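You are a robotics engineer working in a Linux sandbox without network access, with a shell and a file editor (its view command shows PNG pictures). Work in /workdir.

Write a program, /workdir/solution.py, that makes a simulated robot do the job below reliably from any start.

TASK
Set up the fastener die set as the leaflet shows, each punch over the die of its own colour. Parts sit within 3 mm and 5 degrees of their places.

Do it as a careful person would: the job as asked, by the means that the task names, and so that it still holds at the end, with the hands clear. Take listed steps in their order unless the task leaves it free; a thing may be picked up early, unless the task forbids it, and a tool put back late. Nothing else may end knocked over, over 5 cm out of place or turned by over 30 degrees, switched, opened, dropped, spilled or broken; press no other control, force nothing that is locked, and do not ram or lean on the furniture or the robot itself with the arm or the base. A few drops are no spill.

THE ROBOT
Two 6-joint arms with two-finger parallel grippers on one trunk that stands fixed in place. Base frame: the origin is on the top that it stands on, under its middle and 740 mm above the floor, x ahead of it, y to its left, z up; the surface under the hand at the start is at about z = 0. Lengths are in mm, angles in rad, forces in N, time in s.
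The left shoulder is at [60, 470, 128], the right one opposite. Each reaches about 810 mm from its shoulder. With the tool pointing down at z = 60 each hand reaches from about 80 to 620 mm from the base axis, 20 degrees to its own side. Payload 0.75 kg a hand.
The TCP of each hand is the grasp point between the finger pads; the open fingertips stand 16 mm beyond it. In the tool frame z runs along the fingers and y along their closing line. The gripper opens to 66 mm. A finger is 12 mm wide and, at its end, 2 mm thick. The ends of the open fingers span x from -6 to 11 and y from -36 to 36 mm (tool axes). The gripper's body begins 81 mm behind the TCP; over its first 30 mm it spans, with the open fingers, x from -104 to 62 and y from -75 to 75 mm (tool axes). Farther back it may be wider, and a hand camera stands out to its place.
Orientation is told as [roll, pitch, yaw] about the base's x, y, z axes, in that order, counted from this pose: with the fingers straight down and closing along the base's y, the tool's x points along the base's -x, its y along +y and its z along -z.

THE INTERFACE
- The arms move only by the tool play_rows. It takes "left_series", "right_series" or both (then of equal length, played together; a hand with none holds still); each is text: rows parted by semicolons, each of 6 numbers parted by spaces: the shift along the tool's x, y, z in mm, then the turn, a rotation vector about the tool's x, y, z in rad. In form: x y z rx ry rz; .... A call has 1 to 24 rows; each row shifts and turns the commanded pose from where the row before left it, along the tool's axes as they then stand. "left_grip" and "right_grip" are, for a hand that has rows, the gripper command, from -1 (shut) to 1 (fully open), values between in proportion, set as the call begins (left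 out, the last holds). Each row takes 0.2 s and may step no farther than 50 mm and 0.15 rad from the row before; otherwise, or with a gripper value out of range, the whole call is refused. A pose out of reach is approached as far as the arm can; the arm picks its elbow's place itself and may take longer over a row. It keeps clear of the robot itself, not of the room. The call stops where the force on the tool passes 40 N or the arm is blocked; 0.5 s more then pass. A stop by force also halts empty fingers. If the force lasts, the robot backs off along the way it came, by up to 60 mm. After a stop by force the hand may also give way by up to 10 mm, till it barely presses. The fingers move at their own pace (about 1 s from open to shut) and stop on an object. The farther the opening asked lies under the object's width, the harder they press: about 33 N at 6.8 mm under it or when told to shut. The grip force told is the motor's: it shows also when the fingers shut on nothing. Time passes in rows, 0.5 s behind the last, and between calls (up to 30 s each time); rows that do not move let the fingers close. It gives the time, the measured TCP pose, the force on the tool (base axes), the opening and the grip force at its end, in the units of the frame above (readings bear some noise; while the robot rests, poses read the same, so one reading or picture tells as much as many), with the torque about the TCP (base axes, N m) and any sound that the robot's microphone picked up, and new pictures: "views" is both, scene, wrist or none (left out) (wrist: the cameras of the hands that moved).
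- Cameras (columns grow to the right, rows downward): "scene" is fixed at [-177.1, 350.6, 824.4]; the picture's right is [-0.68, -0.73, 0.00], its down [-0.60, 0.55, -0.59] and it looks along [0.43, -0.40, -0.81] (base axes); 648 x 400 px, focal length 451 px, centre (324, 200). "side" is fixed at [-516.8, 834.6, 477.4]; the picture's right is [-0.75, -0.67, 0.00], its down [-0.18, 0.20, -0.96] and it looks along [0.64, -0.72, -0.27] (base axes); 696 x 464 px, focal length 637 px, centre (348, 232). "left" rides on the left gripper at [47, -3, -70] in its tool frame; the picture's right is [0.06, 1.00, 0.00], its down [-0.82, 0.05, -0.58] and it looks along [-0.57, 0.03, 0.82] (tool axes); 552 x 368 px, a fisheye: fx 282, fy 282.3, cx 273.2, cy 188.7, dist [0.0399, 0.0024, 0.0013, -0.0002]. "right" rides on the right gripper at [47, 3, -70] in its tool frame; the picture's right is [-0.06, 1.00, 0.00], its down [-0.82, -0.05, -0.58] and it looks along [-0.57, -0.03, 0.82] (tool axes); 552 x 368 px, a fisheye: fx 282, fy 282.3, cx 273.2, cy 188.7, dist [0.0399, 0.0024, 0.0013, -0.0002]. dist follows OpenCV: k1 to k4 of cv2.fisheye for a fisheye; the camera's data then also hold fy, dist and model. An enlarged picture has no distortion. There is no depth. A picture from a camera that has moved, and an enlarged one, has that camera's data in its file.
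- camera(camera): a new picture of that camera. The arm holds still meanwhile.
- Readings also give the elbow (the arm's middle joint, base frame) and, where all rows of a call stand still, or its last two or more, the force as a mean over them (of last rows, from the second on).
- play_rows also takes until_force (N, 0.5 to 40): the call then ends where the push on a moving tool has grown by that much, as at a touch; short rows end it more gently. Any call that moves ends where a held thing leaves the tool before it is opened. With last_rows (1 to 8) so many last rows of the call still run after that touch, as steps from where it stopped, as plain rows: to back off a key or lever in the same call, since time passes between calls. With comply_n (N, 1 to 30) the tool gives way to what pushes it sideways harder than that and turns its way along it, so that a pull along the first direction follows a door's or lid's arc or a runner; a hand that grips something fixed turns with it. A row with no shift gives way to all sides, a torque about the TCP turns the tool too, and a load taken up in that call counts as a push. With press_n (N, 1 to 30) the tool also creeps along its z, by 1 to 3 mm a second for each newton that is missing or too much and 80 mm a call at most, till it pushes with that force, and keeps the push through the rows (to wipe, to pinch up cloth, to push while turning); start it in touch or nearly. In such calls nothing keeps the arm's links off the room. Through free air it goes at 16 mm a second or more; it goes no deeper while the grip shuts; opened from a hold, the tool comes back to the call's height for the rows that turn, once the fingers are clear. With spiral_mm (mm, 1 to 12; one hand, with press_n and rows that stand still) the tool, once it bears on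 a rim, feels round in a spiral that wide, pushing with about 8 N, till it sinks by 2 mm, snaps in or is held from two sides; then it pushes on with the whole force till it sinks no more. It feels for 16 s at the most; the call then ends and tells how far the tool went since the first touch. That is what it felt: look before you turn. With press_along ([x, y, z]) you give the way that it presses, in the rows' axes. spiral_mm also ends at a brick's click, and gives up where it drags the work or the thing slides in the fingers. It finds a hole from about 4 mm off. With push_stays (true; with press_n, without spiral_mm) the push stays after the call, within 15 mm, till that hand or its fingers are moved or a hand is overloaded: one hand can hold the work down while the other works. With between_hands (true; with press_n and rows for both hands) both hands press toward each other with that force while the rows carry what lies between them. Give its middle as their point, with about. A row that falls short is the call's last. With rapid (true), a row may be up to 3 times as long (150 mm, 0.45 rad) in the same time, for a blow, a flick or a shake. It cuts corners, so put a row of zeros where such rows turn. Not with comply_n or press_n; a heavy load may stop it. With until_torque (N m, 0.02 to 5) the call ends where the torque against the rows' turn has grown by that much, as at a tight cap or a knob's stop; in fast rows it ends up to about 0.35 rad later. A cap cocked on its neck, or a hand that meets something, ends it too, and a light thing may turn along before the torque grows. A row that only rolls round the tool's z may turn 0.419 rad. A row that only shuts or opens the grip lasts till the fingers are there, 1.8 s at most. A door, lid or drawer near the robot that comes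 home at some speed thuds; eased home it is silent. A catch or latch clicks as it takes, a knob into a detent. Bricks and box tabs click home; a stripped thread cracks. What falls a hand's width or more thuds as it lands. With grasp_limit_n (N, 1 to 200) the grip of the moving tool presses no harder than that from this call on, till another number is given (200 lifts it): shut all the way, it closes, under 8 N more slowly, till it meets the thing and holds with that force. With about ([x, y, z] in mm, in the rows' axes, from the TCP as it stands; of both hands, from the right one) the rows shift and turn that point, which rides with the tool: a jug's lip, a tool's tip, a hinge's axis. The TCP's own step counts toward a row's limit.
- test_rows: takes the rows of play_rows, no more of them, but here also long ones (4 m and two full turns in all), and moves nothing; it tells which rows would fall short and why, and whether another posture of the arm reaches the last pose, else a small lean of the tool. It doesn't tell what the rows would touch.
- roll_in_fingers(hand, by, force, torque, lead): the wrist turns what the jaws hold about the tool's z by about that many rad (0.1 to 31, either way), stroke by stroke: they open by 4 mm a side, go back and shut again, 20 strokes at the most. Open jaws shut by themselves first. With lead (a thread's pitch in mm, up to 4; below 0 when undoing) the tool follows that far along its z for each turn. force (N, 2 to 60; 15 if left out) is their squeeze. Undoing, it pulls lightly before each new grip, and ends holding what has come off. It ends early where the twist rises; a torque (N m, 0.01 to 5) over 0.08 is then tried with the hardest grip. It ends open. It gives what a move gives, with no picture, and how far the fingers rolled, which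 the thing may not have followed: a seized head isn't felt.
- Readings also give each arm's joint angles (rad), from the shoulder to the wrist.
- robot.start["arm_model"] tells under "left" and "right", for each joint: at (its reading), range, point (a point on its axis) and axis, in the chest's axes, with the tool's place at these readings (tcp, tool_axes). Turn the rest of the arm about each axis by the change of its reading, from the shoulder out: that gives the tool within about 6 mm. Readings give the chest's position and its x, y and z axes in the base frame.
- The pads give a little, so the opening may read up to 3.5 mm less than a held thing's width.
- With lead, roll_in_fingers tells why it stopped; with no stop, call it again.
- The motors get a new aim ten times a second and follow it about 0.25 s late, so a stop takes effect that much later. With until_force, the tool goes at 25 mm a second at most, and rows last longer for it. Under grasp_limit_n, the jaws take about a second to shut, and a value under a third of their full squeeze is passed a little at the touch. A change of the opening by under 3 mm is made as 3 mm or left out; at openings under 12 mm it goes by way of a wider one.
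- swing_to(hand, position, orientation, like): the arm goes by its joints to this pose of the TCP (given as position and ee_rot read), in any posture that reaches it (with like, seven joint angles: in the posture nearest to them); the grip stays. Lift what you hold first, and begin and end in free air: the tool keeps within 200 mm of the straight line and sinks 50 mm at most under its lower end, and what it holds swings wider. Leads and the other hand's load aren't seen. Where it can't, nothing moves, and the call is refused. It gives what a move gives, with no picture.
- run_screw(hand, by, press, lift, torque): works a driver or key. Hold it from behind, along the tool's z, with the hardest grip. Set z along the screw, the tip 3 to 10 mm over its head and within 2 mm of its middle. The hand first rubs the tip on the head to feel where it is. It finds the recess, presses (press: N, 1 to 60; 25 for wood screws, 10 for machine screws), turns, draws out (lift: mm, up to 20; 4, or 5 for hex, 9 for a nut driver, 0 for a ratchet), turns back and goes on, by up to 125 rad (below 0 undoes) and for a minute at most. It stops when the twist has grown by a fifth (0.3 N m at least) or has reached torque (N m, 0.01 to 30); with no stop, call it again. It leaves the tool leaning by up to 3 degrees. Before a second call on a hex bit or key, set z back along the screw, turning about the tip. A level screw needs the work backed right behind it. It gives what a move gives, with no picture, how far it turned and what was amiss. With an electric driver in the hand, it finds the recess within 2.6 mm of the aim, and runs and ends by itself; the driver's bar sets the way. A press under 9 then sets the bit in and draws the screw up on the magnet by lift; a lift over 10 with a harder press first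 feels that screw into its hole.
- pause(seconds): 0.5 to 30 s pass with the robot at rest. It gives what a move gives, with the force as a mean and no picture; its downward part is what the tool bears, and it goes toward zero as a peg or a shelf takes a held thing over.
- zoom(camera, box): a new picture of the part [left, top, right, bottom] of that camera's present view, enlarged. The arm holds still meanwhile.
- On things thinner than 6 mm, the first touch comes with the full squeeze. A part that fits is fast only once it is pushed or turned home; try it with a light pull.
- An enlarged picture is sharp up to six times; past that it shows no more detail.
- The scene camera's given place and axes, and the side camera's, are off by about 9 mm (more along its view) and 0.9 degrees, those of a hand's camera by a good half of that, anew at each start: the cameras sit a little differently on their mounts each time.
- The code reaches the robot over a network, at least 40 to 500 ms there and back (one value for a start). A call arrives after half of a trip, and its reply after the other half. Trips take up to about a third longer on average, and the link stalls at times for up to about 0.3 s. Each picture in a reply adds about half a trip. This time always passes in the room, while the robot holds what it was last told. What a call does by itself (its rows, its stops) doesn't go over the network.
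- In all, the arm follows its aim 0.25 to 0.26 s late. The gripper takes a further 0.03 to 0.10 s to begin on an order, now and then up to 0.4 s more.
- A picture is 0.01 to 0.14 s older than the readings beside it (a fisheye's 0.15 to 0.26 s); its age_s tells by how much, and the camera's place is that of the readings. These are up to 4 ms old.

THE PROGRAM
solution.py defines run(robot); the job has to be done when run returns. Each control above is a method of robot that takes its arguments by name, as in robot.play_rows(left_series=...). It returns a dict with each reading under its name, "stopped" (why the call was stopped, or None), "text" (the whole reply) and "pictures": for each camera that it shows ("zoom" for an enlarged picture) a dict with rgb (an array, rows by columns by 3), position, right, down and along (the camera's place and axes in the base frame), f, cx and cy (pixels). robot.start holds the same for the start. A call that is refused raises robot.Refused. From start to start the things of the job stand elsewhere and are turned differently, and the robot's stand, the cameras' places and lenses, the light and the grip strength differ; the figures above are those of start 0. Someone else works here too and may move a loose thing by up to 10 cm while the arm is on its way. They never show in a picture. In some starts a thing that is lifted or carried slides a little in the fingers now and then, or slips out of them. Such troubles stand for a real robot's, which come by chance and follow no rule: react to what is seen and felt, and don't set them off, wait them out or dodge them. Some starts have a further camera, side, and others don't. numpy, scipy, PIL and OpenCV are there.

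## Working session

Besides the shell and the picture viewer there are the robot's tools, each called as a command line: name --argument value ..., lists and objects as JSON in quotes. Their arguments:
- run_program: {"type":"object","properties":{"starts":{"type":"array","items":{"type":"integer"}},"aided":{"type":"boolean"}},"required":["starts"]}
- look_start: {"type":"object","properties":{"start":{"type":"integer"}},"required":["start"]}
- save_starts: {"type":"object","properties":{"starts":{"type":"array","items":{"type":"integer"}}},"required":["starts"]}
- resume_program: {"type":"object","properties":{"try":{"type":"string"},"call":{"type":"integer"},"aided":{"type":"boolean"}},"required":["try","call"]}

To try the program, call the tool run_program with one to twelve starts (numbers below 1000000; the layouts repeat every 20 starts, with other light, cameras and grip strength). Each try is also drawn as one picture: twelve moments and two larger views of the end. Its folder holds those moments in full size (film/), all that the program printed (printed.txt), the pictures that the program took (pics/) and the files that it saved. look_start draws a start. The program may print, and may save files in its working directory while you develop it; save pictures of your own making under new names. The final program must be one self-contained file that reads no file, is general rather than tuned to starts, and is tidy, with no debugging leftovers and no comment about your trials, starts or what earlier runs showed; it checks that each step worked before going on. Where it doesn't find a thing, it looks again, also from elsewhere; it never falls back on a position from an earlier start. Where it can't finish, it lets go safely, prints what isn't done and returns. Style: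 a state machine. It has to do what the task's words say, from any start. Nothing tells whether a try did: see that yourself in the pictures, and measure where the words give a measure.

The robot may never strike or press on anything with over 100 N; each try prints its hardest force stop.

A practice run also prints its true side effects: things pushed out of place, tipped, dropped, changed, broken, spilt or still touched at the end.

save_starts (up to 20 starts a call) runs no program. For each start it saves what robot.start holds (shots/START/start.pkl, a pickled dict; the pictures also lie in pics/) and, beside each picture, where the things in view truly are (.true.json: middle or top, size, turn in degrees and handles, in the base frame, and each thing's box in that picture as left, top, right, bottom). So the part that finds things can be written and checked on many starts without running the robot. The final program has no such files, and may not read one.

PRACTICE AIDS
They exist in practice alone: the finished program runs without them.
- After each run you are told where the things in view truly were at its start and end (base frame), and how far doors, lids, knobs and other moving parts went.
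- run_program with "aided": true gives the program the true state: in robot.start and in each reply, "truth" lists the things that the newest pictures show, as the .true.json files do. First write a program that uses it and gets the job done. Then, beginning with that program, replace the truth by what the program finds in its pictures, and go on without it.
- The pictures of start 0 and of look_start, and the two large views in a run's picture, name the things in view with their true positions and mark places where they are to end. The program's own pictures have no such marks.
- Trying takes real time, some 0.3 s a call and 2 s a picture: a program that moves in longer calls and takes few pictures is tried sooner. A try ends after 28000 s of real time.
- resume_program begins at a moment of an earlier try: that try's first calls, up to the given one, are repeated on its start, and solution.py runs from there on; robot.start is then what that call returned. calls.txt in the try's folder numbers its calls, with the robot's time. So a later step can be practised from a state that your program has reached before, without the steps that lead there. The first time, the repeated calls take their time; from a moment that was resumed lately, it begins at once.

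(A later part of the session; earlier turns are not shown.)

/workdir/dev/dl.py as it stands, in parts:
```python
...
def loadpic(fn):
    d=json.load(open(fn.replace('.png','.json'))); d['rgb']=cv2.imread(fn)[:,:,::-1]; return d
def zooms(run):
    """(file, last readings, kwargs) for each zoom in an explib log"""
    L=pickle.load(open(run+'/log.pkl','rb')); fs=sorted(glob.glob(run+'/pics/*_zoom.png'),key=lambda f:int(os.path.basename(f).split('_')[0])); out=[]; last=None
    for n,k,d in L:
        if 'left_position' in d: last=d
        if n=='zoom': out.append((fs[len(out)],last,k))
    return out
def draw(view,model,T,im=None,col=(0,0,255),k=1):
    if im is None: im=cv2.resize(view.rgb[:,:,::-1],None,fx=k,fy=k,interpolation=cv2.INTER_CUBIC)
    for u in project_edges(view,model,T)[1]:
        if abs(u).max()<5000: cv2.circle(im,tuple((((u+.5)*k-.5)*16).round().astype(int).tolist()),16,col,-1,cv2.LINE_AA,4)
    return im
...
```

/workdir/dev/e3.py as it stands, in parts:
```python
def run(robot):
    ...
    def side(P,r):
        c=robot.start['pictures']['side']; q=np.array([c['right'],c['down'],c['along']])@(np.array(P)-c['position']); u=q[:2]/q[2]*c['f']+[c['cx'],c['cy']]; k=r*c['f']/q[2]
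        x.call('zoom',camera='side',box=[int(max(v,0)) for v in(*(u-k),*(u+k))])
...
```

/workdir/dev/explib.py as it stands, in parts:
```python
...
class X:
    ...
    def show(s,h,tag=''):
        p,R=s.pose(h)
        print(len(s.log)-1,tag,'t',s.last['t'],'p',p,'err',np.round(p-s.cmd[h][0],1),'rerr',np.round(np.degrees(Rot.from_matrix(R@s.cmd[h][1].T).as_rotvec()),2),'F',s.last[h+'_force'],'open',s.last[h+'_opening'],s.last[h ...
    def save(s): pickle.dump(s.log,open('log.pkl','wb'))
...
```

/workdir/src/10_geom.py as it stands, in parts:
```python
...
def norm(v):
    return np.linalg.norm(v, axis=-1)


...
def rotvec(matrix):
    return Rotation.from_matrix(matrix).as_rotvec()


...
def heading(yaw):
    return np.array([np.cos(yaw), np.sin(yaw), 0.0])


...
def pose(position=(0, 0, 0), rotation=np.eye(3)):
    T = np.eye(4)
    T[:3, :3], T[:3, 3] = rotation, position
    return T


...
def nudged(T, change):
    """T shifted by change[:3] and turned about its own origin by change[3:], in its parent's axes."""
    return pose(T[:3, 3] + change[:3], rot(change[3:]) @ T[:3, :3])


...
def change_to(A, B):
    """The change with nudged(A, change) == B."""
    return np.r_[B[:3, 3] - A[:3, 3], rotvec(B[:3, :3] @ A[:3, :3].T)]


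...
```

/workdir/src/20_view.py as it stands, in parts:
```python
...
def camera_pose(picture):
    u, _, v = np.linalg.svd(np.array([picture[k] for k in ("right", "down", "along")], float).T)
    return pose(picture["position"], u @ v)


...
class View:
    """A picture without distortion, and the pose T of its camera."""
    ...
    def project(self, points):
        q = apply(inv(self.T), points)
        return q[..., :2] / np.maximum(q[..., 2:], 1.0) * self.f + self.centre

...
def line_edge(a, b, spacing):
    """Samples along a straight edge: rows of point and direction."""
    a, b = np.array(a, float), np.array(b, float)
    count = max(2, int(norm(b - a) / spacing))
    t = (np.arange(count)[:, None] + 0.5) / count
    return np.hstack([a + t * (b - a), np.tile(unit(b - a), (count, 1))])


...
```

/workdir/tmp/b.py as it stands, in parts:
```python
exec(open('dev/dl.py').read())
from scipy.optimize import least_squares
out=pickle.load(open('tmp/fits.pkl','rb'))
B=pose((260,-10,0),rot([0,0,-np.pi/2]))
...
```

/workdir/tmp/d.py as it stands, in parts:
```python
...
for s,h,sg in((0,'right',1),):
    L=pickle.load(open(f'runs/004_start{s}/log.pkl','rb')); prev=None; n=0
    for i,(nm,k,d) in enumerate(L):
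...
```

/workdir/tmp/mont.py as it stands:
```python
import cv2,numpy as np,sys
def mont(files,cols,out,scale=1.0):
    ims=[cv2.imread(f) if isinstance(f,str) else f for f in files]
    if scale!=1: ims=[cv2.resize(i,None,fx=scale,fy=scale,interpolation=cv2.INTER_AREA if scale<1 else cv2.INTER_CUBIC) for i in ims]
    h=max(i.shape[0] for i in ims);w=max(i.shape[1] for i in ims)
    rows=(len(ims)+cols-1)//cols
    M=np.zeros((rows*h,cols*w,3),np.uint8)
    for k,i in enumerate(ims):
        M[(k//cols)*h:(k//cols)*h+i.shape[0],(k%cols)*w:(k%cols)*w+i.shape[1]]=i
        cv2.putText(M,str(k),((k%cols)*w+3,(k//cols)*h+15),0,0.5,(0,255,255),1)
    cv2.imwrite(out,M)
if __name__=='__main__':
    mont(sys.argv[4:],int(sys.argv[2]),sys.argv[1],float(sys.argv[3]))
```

View /workdir/tmp/m0.png

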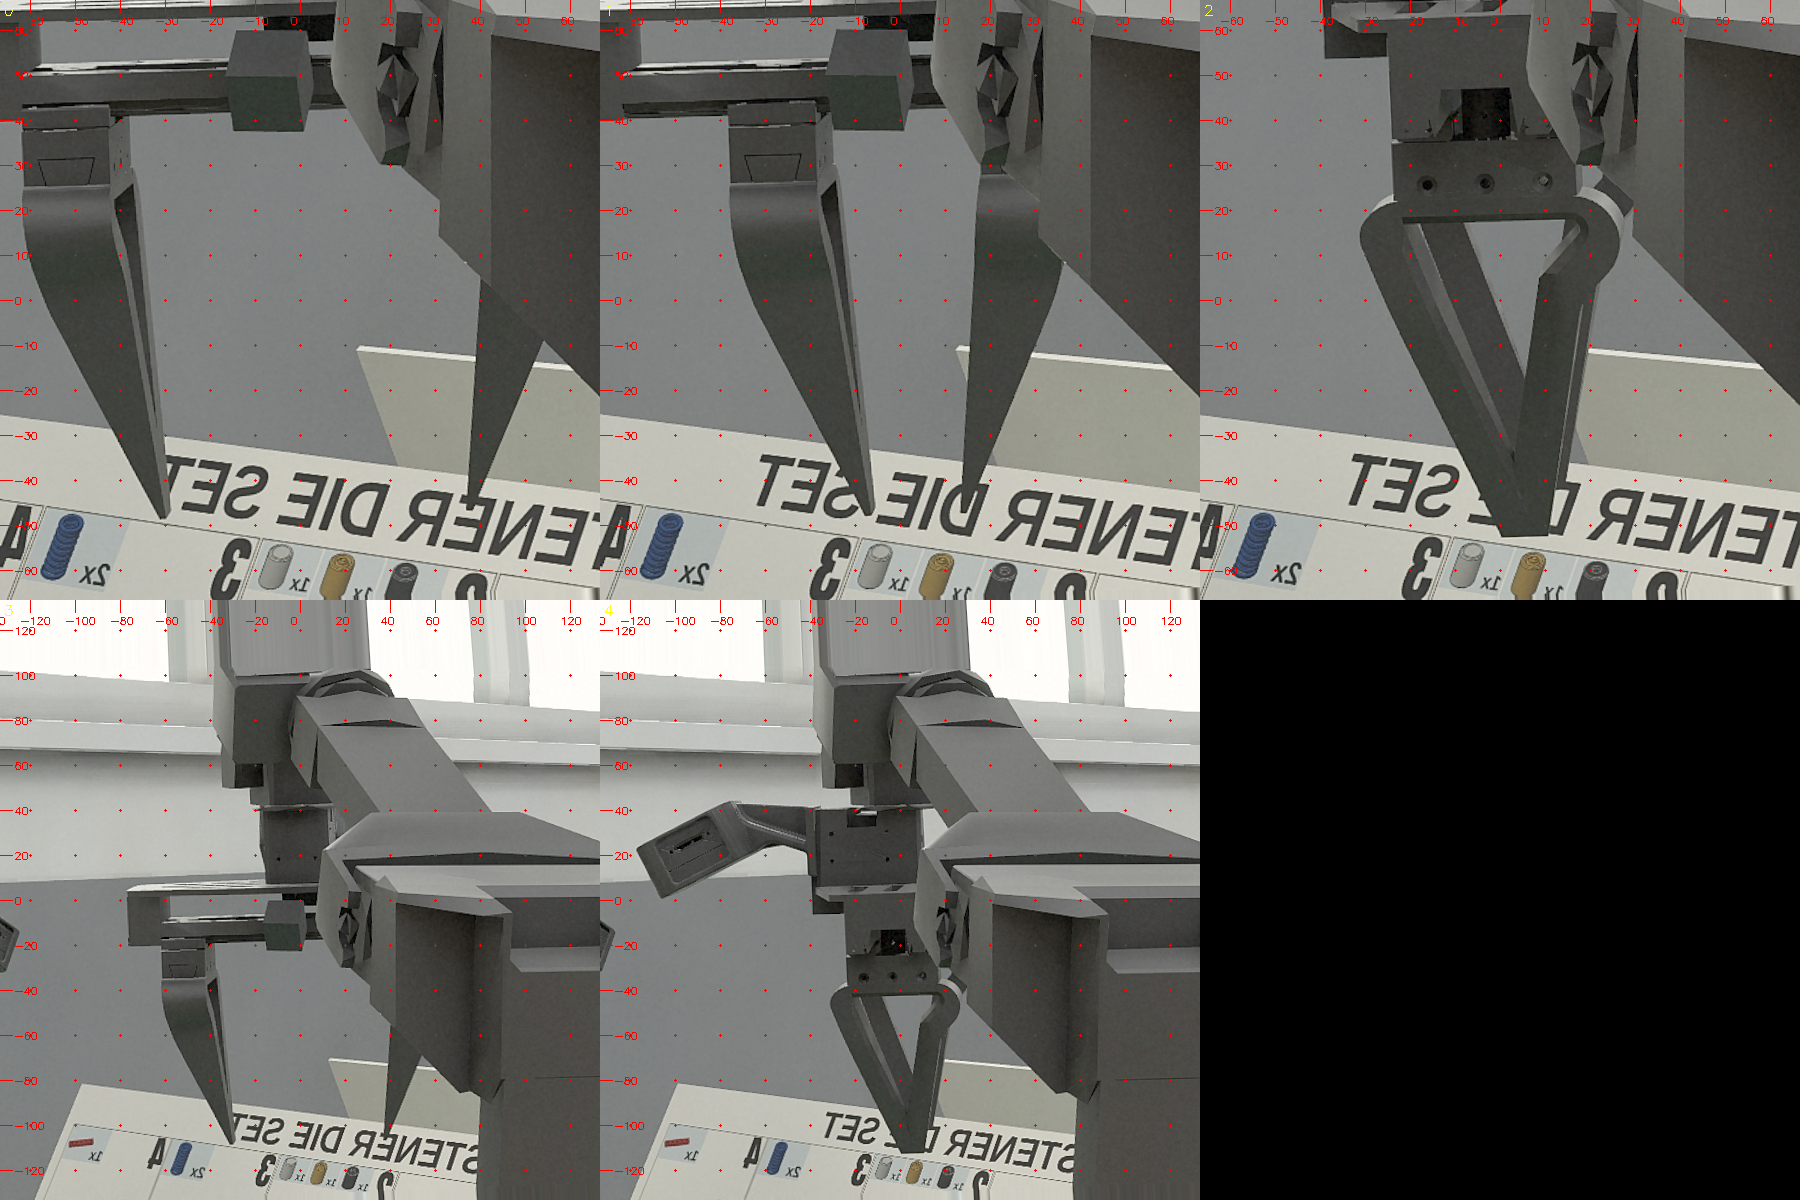

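View /workdir/tmp/m1.png

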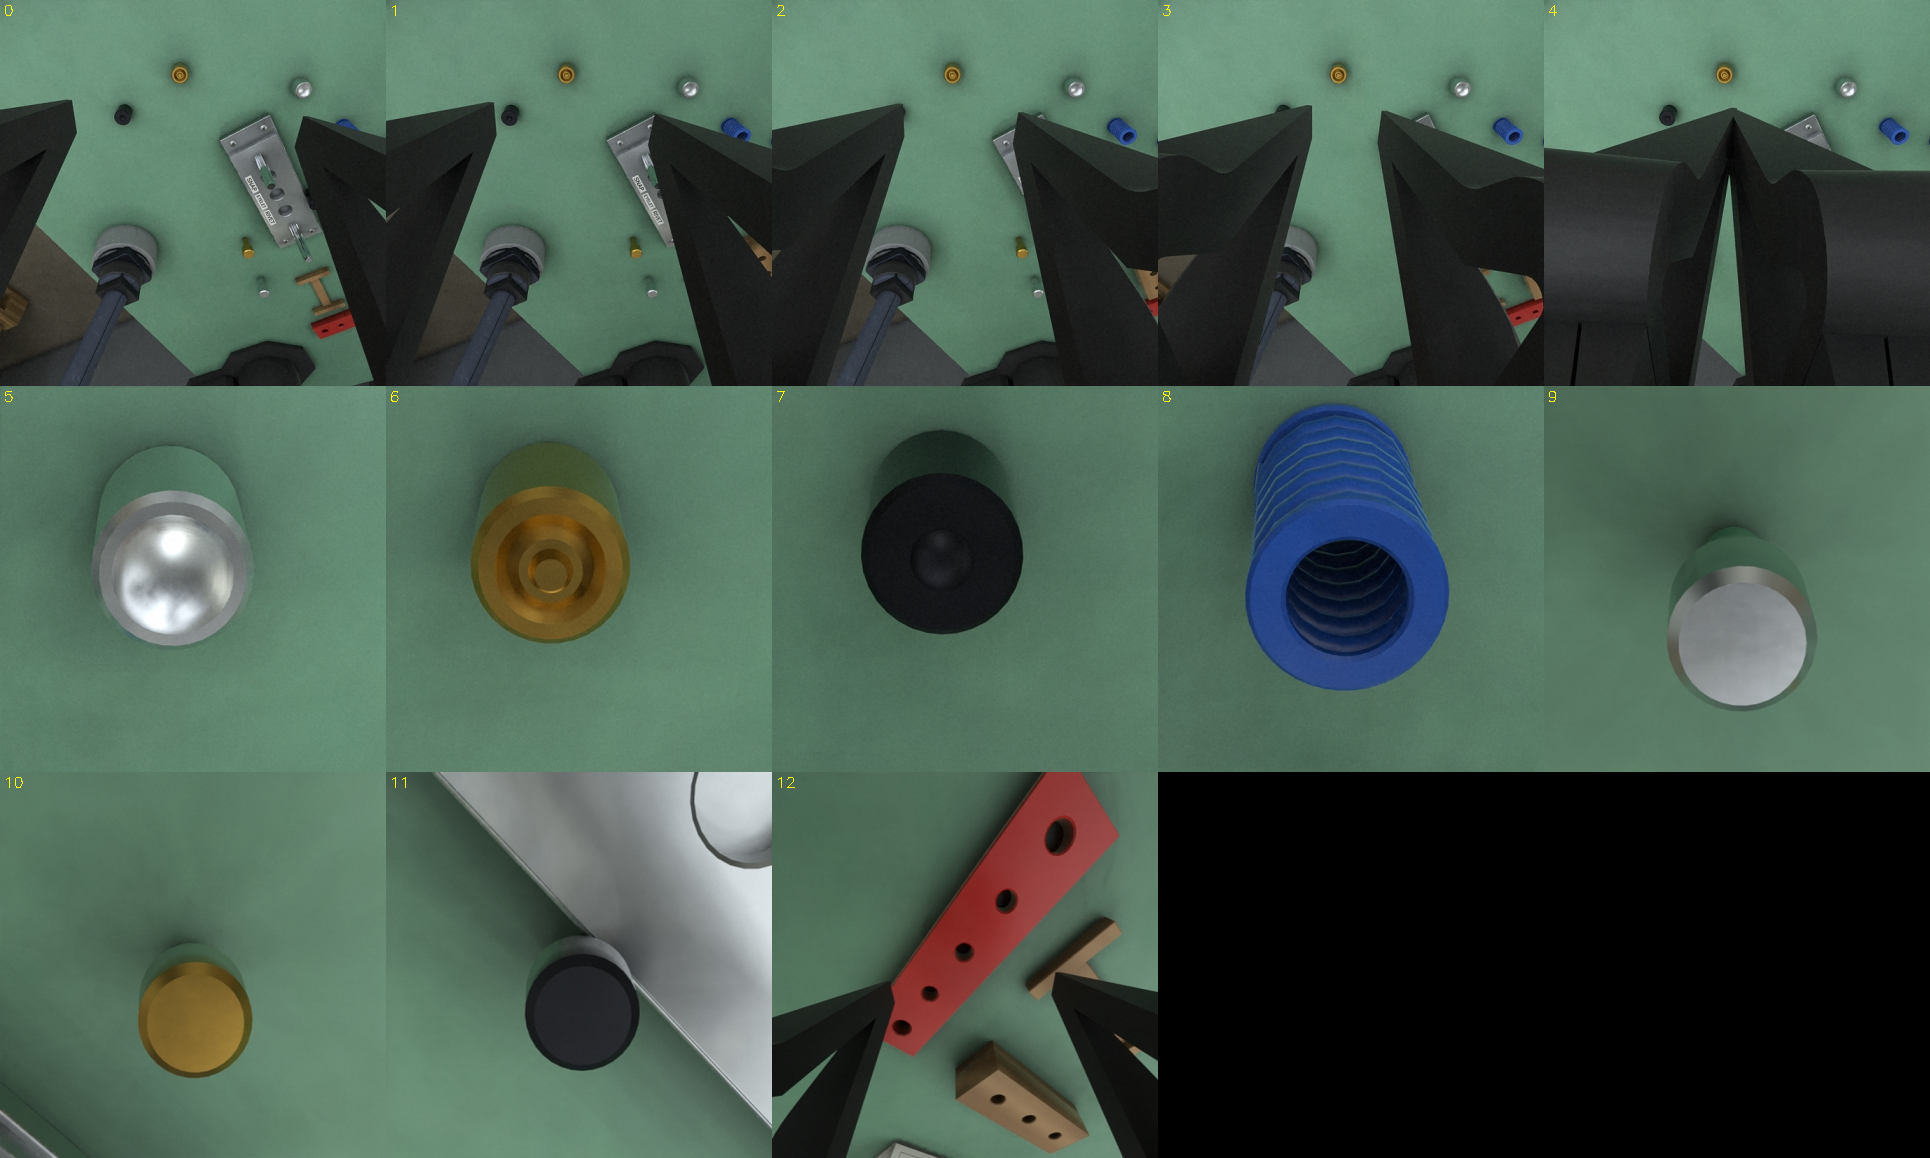

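```bash
cd /workdir
cat > src/40_arm.py <<'E'
# ---------------------------------------------------------------- the arms

TOOL_DOWN = np.diag([-1.0, 1.0, -1.0])
# How far an arm may differ from its readings: joint zeros, the camera on the hand, the arm on its stand.
ARM_SPREAD = np.r_[0.025, 0.012, 0.015, 0.05, 0.03, 0.06, [5] * 3, [0.007] * 3, [2.5] * 3, [0.008] * 3]


def turns(axis, angles):
    """Rotation matrices about y (axis 1) or z (axis 2)."""
    R = np.zeros(np.shape(angles) + (3, 3))
    i, j = (axis + 1) % 3, (axis + 2) % 3
    R[..., axis, axis] = 1
    R[..., i, i] = R[..., j, j] = np.cos(angles)
    R[..., j, i] = np.sin(angles)
    R[..., i, j] = -R[..., j, i]
    return R


class Arm:
    """One arm's kinematics. Joint angles are always those of the readings; the 'read' pose is what the robot
    takes them for, and the true pose is where the calibration puts the hand."""

    def __init__(self, name, start):
        model = start["arm_model"][name]
        points = np.array(model["point"])
        upper = points[3] - points[1]
        self.name = name
        self.sign = float(np.sign(model["axis"][0][2]))
        self.shoulder = points[1] + np.round(start["chest position"])
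        self.lengths = norm(upper), norm(points[5] - points[3]), norm(model["tcp"] - points[5])
        self.crook = np.arctan2(upper @ heading(self.sign * model["at"][0]), upper[2]) - model["at"][1]
        self.limits = np.delete(model["range"], 2, 0).T
        self.read_mount = inv(self.reading(start)) @ camera_pose(start["pictures"][name])
        self.correct(np.zeros(len(ARM_SPREAD)))
        self.update(start)
        self.aim = self.q.copy()

    def correct(self, errors):
        self.zeros = errors[:6]
        self.mount = nudged(self.read_mount, errors[6:12])
        self.stand = nudged(pose(self.shoulder), errors[12:]) @ pose(-self.shoulder)

    def reading(self, reply):
        R = Rotation.from_euler("xyz", reply[self.name + "_ee_rot"]).as_matrix() @ TOOL_DOWN
        return pose(reply[self.name + "_position"], R)

    def update(self, reply):
        self.q = self.read_joints(self.reading(reply))
        self.opening = float(reply[self.name + "_opening"])
        self.force = np.array(reply[self.name + "_force"], float)

    def links(self, q):
        """The read poses of the tool, with the places of elbow and wrist."""
        q = np.moveaxis(q, -1, 0)
        swivel = turns(2, self.sign * q[0])
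        forearm = swivel @ turns(1, q[1] + q[2])
        elbow = self.shoulder + self.lengths[0] * (swivel @ turns(1, q[1] + self.crook))[..., 2]
        wrist = elbow + self.lengths[1] * forearm[..., 2]
        T = np.zeros(q.shape[1:] + (4, 4))
        T[..., :3, :3] = forearm @ turns(2, self.sign * q[3]) @ turns(1, q[4]) @ turns(2, self.sign * q[5])
        T[..., :3, 3], T[..., 3, 3] = wrist + self.lengths[2] * T[..., :3, 2], 1
        return T, elbow, wrist

    def read_joints(self, T):
        upper, fore, hand = self.lengths
        wrist = T[..., :3, 3] - hand * T[..., :3, 2] - self.shoulder
        span = norm(wrist)
        swivel, lean = np.arctan2(wrist[..., 1], wrist[..., 0]), np.arccos(wrist[..., 2] / span)
        raised = lean - np.arccos(np.clip((upper ** 2 + span ** 2 - fore ** 2) / (2 * upper * span), -1, 1))
        bent = lean + np.arccos(np.clip((fore ** 2 + span ** 2 - upper ** 2) / (2 * fore * span), -1, 1))
        M = np.swapaxes(turns(2, swivel) @ turns(1, bent), -1, -2) @ T[..., :3, :3]
        return np.stack([self.sign * swivel, raised - self.crook, bent - raised + self.crook,
                         self.sign * np.arctan2(M[..., 1, 2], M[..., 0, 2]), np.arccos(np.clip(M[..., 2, 2], -1, 1)),
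                         self.sign * np.arctan2(M[..., 2, 1], -M[..., 2, 0])], -1)

    def tool_at(self, q):
        return self.stand @ self.links(q + self.zeros)[0]

    def joints_for(self, T):
        return self.read_joints(inv(self.stand) @ T) - self.zeros

    @property
    def tool(self):
        return self.tool_at(self.q)

    def slack(self, q):
        """How far the joints are from their ends, from a stretched elbow and from a straight wrist."""
        low = np.maximum(self.limits[0], [-9, -1.0, 0.55, -1.75, 0.25, -9])
        high = np.minimum(self.limits[1], [9, 9, 2.65, 1.75, 9, 9])
        return np.minimum(q - low, high - q).min(-1)


class Calibration:
    """Learns the arms' errors and the die base's place together, from hand-camera sightings of the base."""

    def __init__(self, arms, base):
        self.arms, self.anchor, self.base = arms, base, base
        self.x = np.zeros(3 + len(ARM_SPREAD) * len(arms))
        self.sightings = {arm: [] for arm in arms}

    def add(self, arm, view, fit):
        """Keep where the base lay as seen from the camera, and how sure that is."""
        noise = 4 * np.linalg.inv(fit.weight + 1e-6 * np.eye(6)) + np.diag([0.15] * 3 + [0.001] * 3) ** 2
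        self.sightings[arm].append((view.q, inv(view.T) @ fit.T, np.linalg.inv(np.linalg.cholesky(noise))))
        for _ in range(3):
            misses = self.misses(self.x)
            J = np.array([(self.misses(self.x + 1e-3 * e) - misses).ravel() for e in np.eye(len(self.x))]).T / 1e-3
            step, w = np.zeros_like(self.x), np.ones(misses.size)
            for _ in range(4):
                step = -np.linalg.solve(J.T @ (J * w[:, None]) + np.eye(len(step)), J.T @ (w * misses.ravel()) + self.x)
                w = np.repeat(1 / (1 + ((misses + (J @ step).reshape(-1, 6)) ** 2).sum(1) / 40), 6)
            self.x = self.x + step
        self.misses(self.x)

    def misses(self, x):
        self.base = nudged(self.anchor, np.array([15 * x[0], 15 * x[1], 0, 0, 0, 0.03 * x[2]]))
        rows = []
        for arm, errors in zip(self.arms, x[3:].reshape(len(self.arms), -1)):
            arm.correct(errors * ARM_SPREAD)
            if self.sightings[arm]:
                q, seen, sureness = (np.array(column) for column in zip(*self.sightings[arm]))
                T = arm.tool_at(q) @ arm.mount @ seen
                miss = np.hstack([T[:, :3, 3] - self.base[:3, 3], rotvec(T[:, :3, :3] @ self.base[:3, :3].T)])
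                rows.append(np.einsum("nij,nj->ni", sureness, miss))
        return np.vstack(rows)


E
cat > tmp/a.py <<'E'
exec(open('dev/dl.py').read())
out=pickle.load(open('tmp/fits.pkl','rb')); res={}
for s in out:
    st=pickle.load(open(f'runs/004_start{s}/log.pkl','rb'))[0][2]
    arms={h:Arm(h,st) for h in('left','right')}; cal=Calibration(list(arms.values()),pose((265,-15,0),rot([0,0,-1.56])))
    for h,arm in arms.items():
        R=[r for r in out[s] if r['h']==h][:36]; t=time.time()
        for i,r in enumerate(R):
            class v: T=r['T']; q=arm.read_joints(r['T']@inv(arm.read_mount))
            r['q']=v.q; r['v']=v
        o=[]
        for i,r in enumerate(R):
            cal.add(arm,r['v'],Fit(r['fit'],weight=r['w']))
            e=np.array([change_to(cal.base,arm.tool_at(r['q'])@arm.mount@inv(r['T'])@r['fit']) for r in R])
            if i in(1,3,5,7,11,35): o.append((i+1,np.sqrt((e[:,:3]**2).sum(1).mean()).round(2).item(),arm.mount[:3,3].round(1).tolist()))
        print(s,h,o,round(time.time()-t,1))
        res[s,h]=arm.mount
    print(cal.base[:3,3],(cal.x[3:]).round(1))
pickle.dump(res,open('tmp/mounts.pkl','wb'))
Z=zooms('runs/005_start0')
ims=[(255*(cv2.imread(Z[i][0])/255.)**0.45).astype(np.uint8) for i in (6,9)]
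print([Z[i][1]['left_opening'] for i in range(6,11)])
mont(ims,2,'tmp/m0.png',1.6)
E
python3 tmp/a.py
```

```text
0 left [(2, 2.41, [42.4, -2.0, -70.2]), (4, 0.43, [42.0, -1.8, -73.6]), (6, 0.38, [42.2, -1.7, -73.6]), (8, 0.38, [41.9, -1.9, -73.7]), (12, 0.37, [41.8, -1.9, -73.9]), (36, 0.36, [42.0, -1.7, -73.4])] 0.9
0 right [(2, 1.14, [46.4, -0.5, -72.9]), (4, 0.34, [46.4, -1.1, -74.9]), (6, 0.35, [46.4, -1.0, -75.0]), (8, 0.33, [46.3, -0.9, -74.9]), (12, 0.29, [46.3, -0.9, -75.5]), (36, 0.27, [46.3, -1.1, -75.1])] 1.5
[260.39  -8.76   0.  ] [ 0.5  0.4  0.4 -0.8 -0.5  1.2 -0.9  0.3 -0.6  0.9  0.3 -0.2 -0.1 -0.   0.3  0.3 -0.8 -0.2 -0.5  0.  -0.3  0.8  0.2  0.6 -0.2 -0.8 -1.  -0.3  0.3  0.1  0.1 -0.1  0.1
 -0.1  0.1 -0.2]
20 left [(2, 2.34, [53.2, -0.8, -70.8]), (4, 0.4, [53.5, -0.7, -73.1]), (6, 0.35, [53.6, -0.5, -72.8]), (8, 0.36, [53.6, -0.4, -72.8]), (12, 0.35, [53.6, -0.6, -73.3]), (36, 0.29, [53.5, -0.5, -73.2])] 0.9
20 right [(2, 1.33, [45.9, 3.1, -67.3]), (4, 0.32, [46.3, 3.7, -63.8]), (6, 0.35, [46.2, 3.7, -63.9]), (8, 0.35, [46.2, 3.6, -64.3]), (12, 0.33, [46.2, 3.7, -64.2]), (36, 0.29, [46.2, 3.7, -63.8])] 1.5
[260.46  -8.7    0.  ] [ 0.5  0.4  0.4 -0.8 -0.5  1.   1.4  0.6 -0.5  0.4  0.2 -0.2 -0.1 -0.   0.4  0.3 -0.8 -0.2 -0.5  0.1 -0.3  0.8  0.2  0.6 -0.2  0.1  1.2 -1.3  0.4  0.1  0.1 -0.   0.
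  0.1  0.2 -0.1]
40 left [(2, 2.4, [48.6, -6.9, -70.8]), (4, 0.57, [48.7, -6.6, -74.4]), (6, 0.53, [48.7, -6.7, -74.4]), (8, 0.51, [48.5, -6.7, -74.3]), (12, 0.48, [48.7, -6.6, -74.2]), (36, 0.42, [48.7, -6.7, -73.7])] 0.9
40 right [(2, 0.69, [46.4, 1.8, -72.0]), (4, 0.45, [46.5, 2.0, -71.8]), (6, 0.33, [46.2, 2.2, -72.7]), (8, 0.34, [46.1, 2.2, -72.7]), (12, 0.33, [46.2, 2.2, -72.7]), (36, 0.3, [46.4, 2.2, -72.4])] 1.5
[260.66  -8.77   0.  ] [ 0.5  0.3  0.4 -0.8 -0.5  0.9  0.4 -0.7 -0.6  0.5 -0.6 -0.1 -0.1 -0.1  0.5  0.4 -0.7 -0.2 -0.5  0.1 -0.3  0.8  0.2  0.7 -0.2 -0.2 -0.5  0.2  1.1  0.1  0.1 -0.  -0.1
  0.1  0.1 -0.2]
[66.0, 46.0, 33.0, 20.0, 0.0]
```

View /workdir/tmp/m0.png

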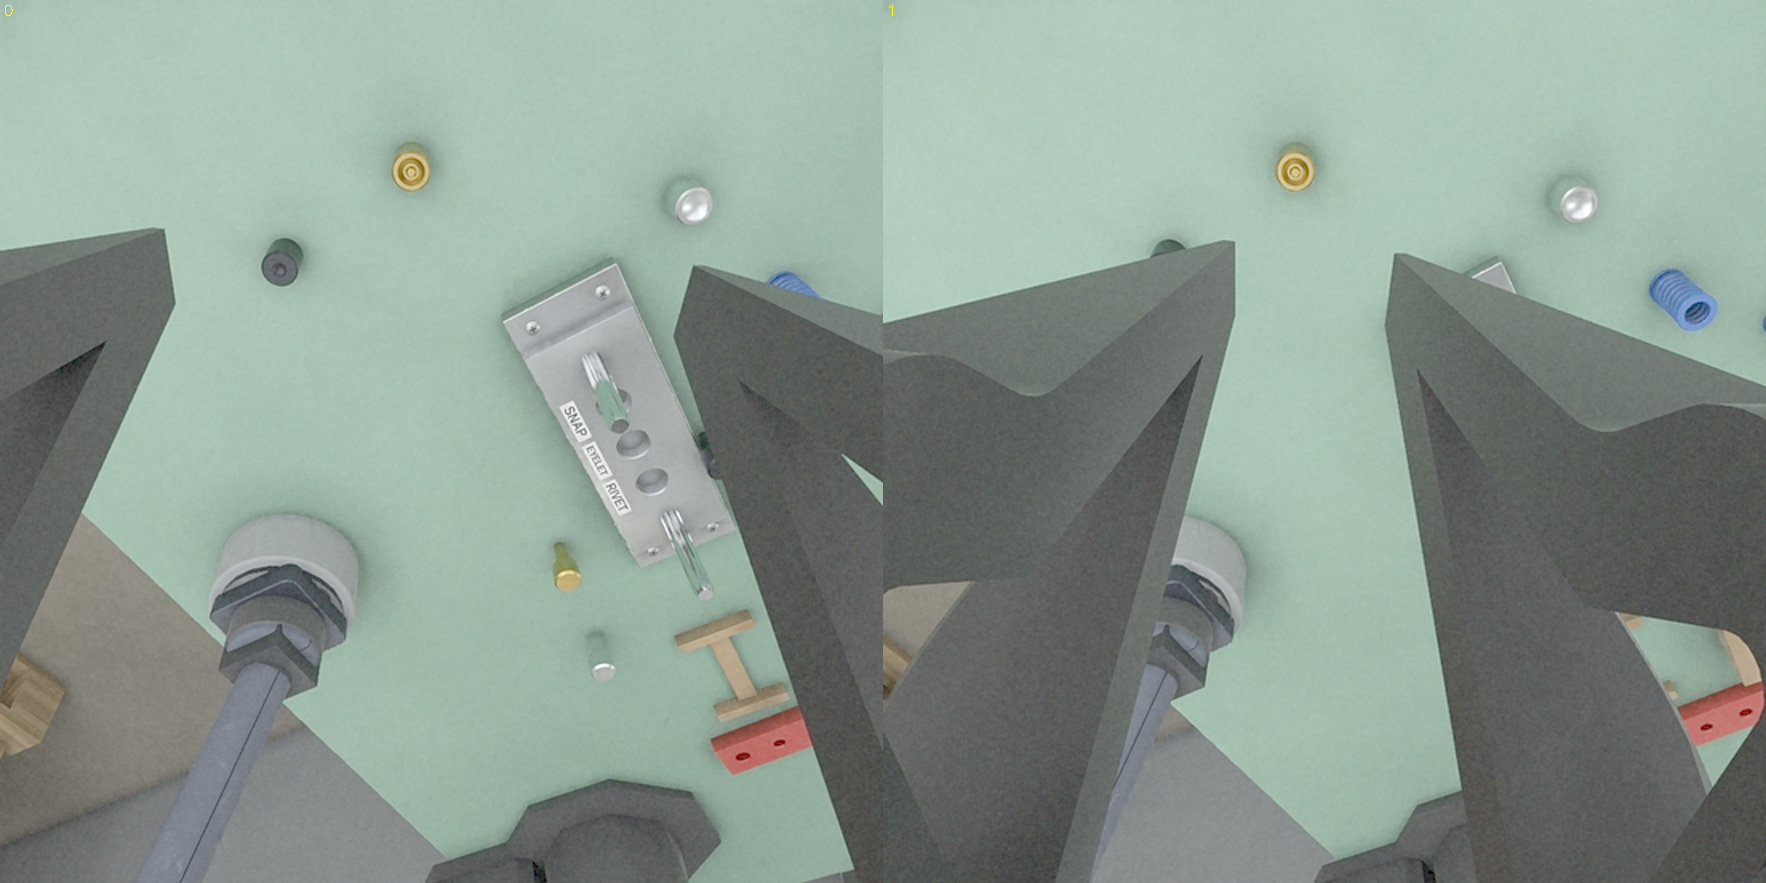

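```bash
cd /workdir; cat > tmp/a.py <<'E'
exec(open('dev/dl.py').read())
from scipy.optimize import least_squares
M=pickle.load(open('tmp/mounts.pkl','rb'))
Z=zooms('runs/005_start0'); v=View(loadpic(Z[6][0]),M[0,'left'])
pts=dict(A=[(163,229),(694,266),(1235-883,241),(1394-883,253)],B=[(175,303),(674,337),(1235-883,314),(1385-883,326)],apex=[(106,341),(739,381),(1203-883,353),(1417-883,367)])
for k,uv in pts.items():
    uv=(np.array(uv)+.5)/1.6-.5
    f=lambda x:(v.project([[x[0],x[3]+s*(g+x[1]),x[2]] for g in(33,10) for s in(-1,1)])-uv).ravel()
    o=least_squares(f,[0,0,15,0]); print(k,o.x,o.fun)
# edge fit of the finger shape over all openings and three starts
def make(p,g):
    def m(eye):
        E=[]
        for s in(-1,1):
            A=np.array([p['xa'],s*(g+p['y0']),p['z0']]);B=np.array([p['xb'],s*(g+p['y0']),p['z0']])
            up=lambda sx,sy,t:np.array([sx*t,s*sy*t,-t])
            L=lambda a,b,n:line_edge(a,b,norm(a-b)/(n+.5))
            E+=[L(A,B,10),L(B,B+up(p['sb'],p['sp'],45),25),L(A+[0,s*p['th'],0],A+[0,s*p['th'],0]+up(p['sa'],p['so'],35),25)]
        E=np.vstack(E); return E,np.ones(len(E),bool)
    return m
p=dict(xa=9.3,xb=-1,y0=0,z0=15.5,sb=-.48,sp=.07,th=1.3,sa=.2,so=.5)
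ims=[]
for i in (6,9):
    v=View(loadpic(Z[i][0]),M[0,'left']); m=make(p,Z[i][1]['left_opening']/2); ims.append(draw(v,lambda e:m(e)[0],np.eye(4)))
for s,h,i in((20,'left',125),(20,'right',45),(40,'right',45),(40,'left',125)):
    z=zooms(f'runs/004_start{s}')[i]; v=View(loadpic(z[0]),M[s,z[2]['camera']]); m=make(p,33); ims.append(draw(v,lambda e:m(e)[0],np.eye(4)))
mont(ims,3,'tmp/m0.png',0.9)
E
python3 tmp/a.py
```

```text
A [ 8.43 -0.16 15.32  0.01] [ 0.01  1.43  0.21 -1.86 -0.15  0.97 -0.06 -0.58]
B [-1.65 -0.1  15.71  0.04] [-0.05  1.72  0.15 -1.83 -0.11  1.12  0.01 -1.06]
apex [ 2.01  1.75 -1.73 -0.04] [ 0.16  1.22  0.35 -1.99 -0.29  1.06 -0.22 -0.33]
```

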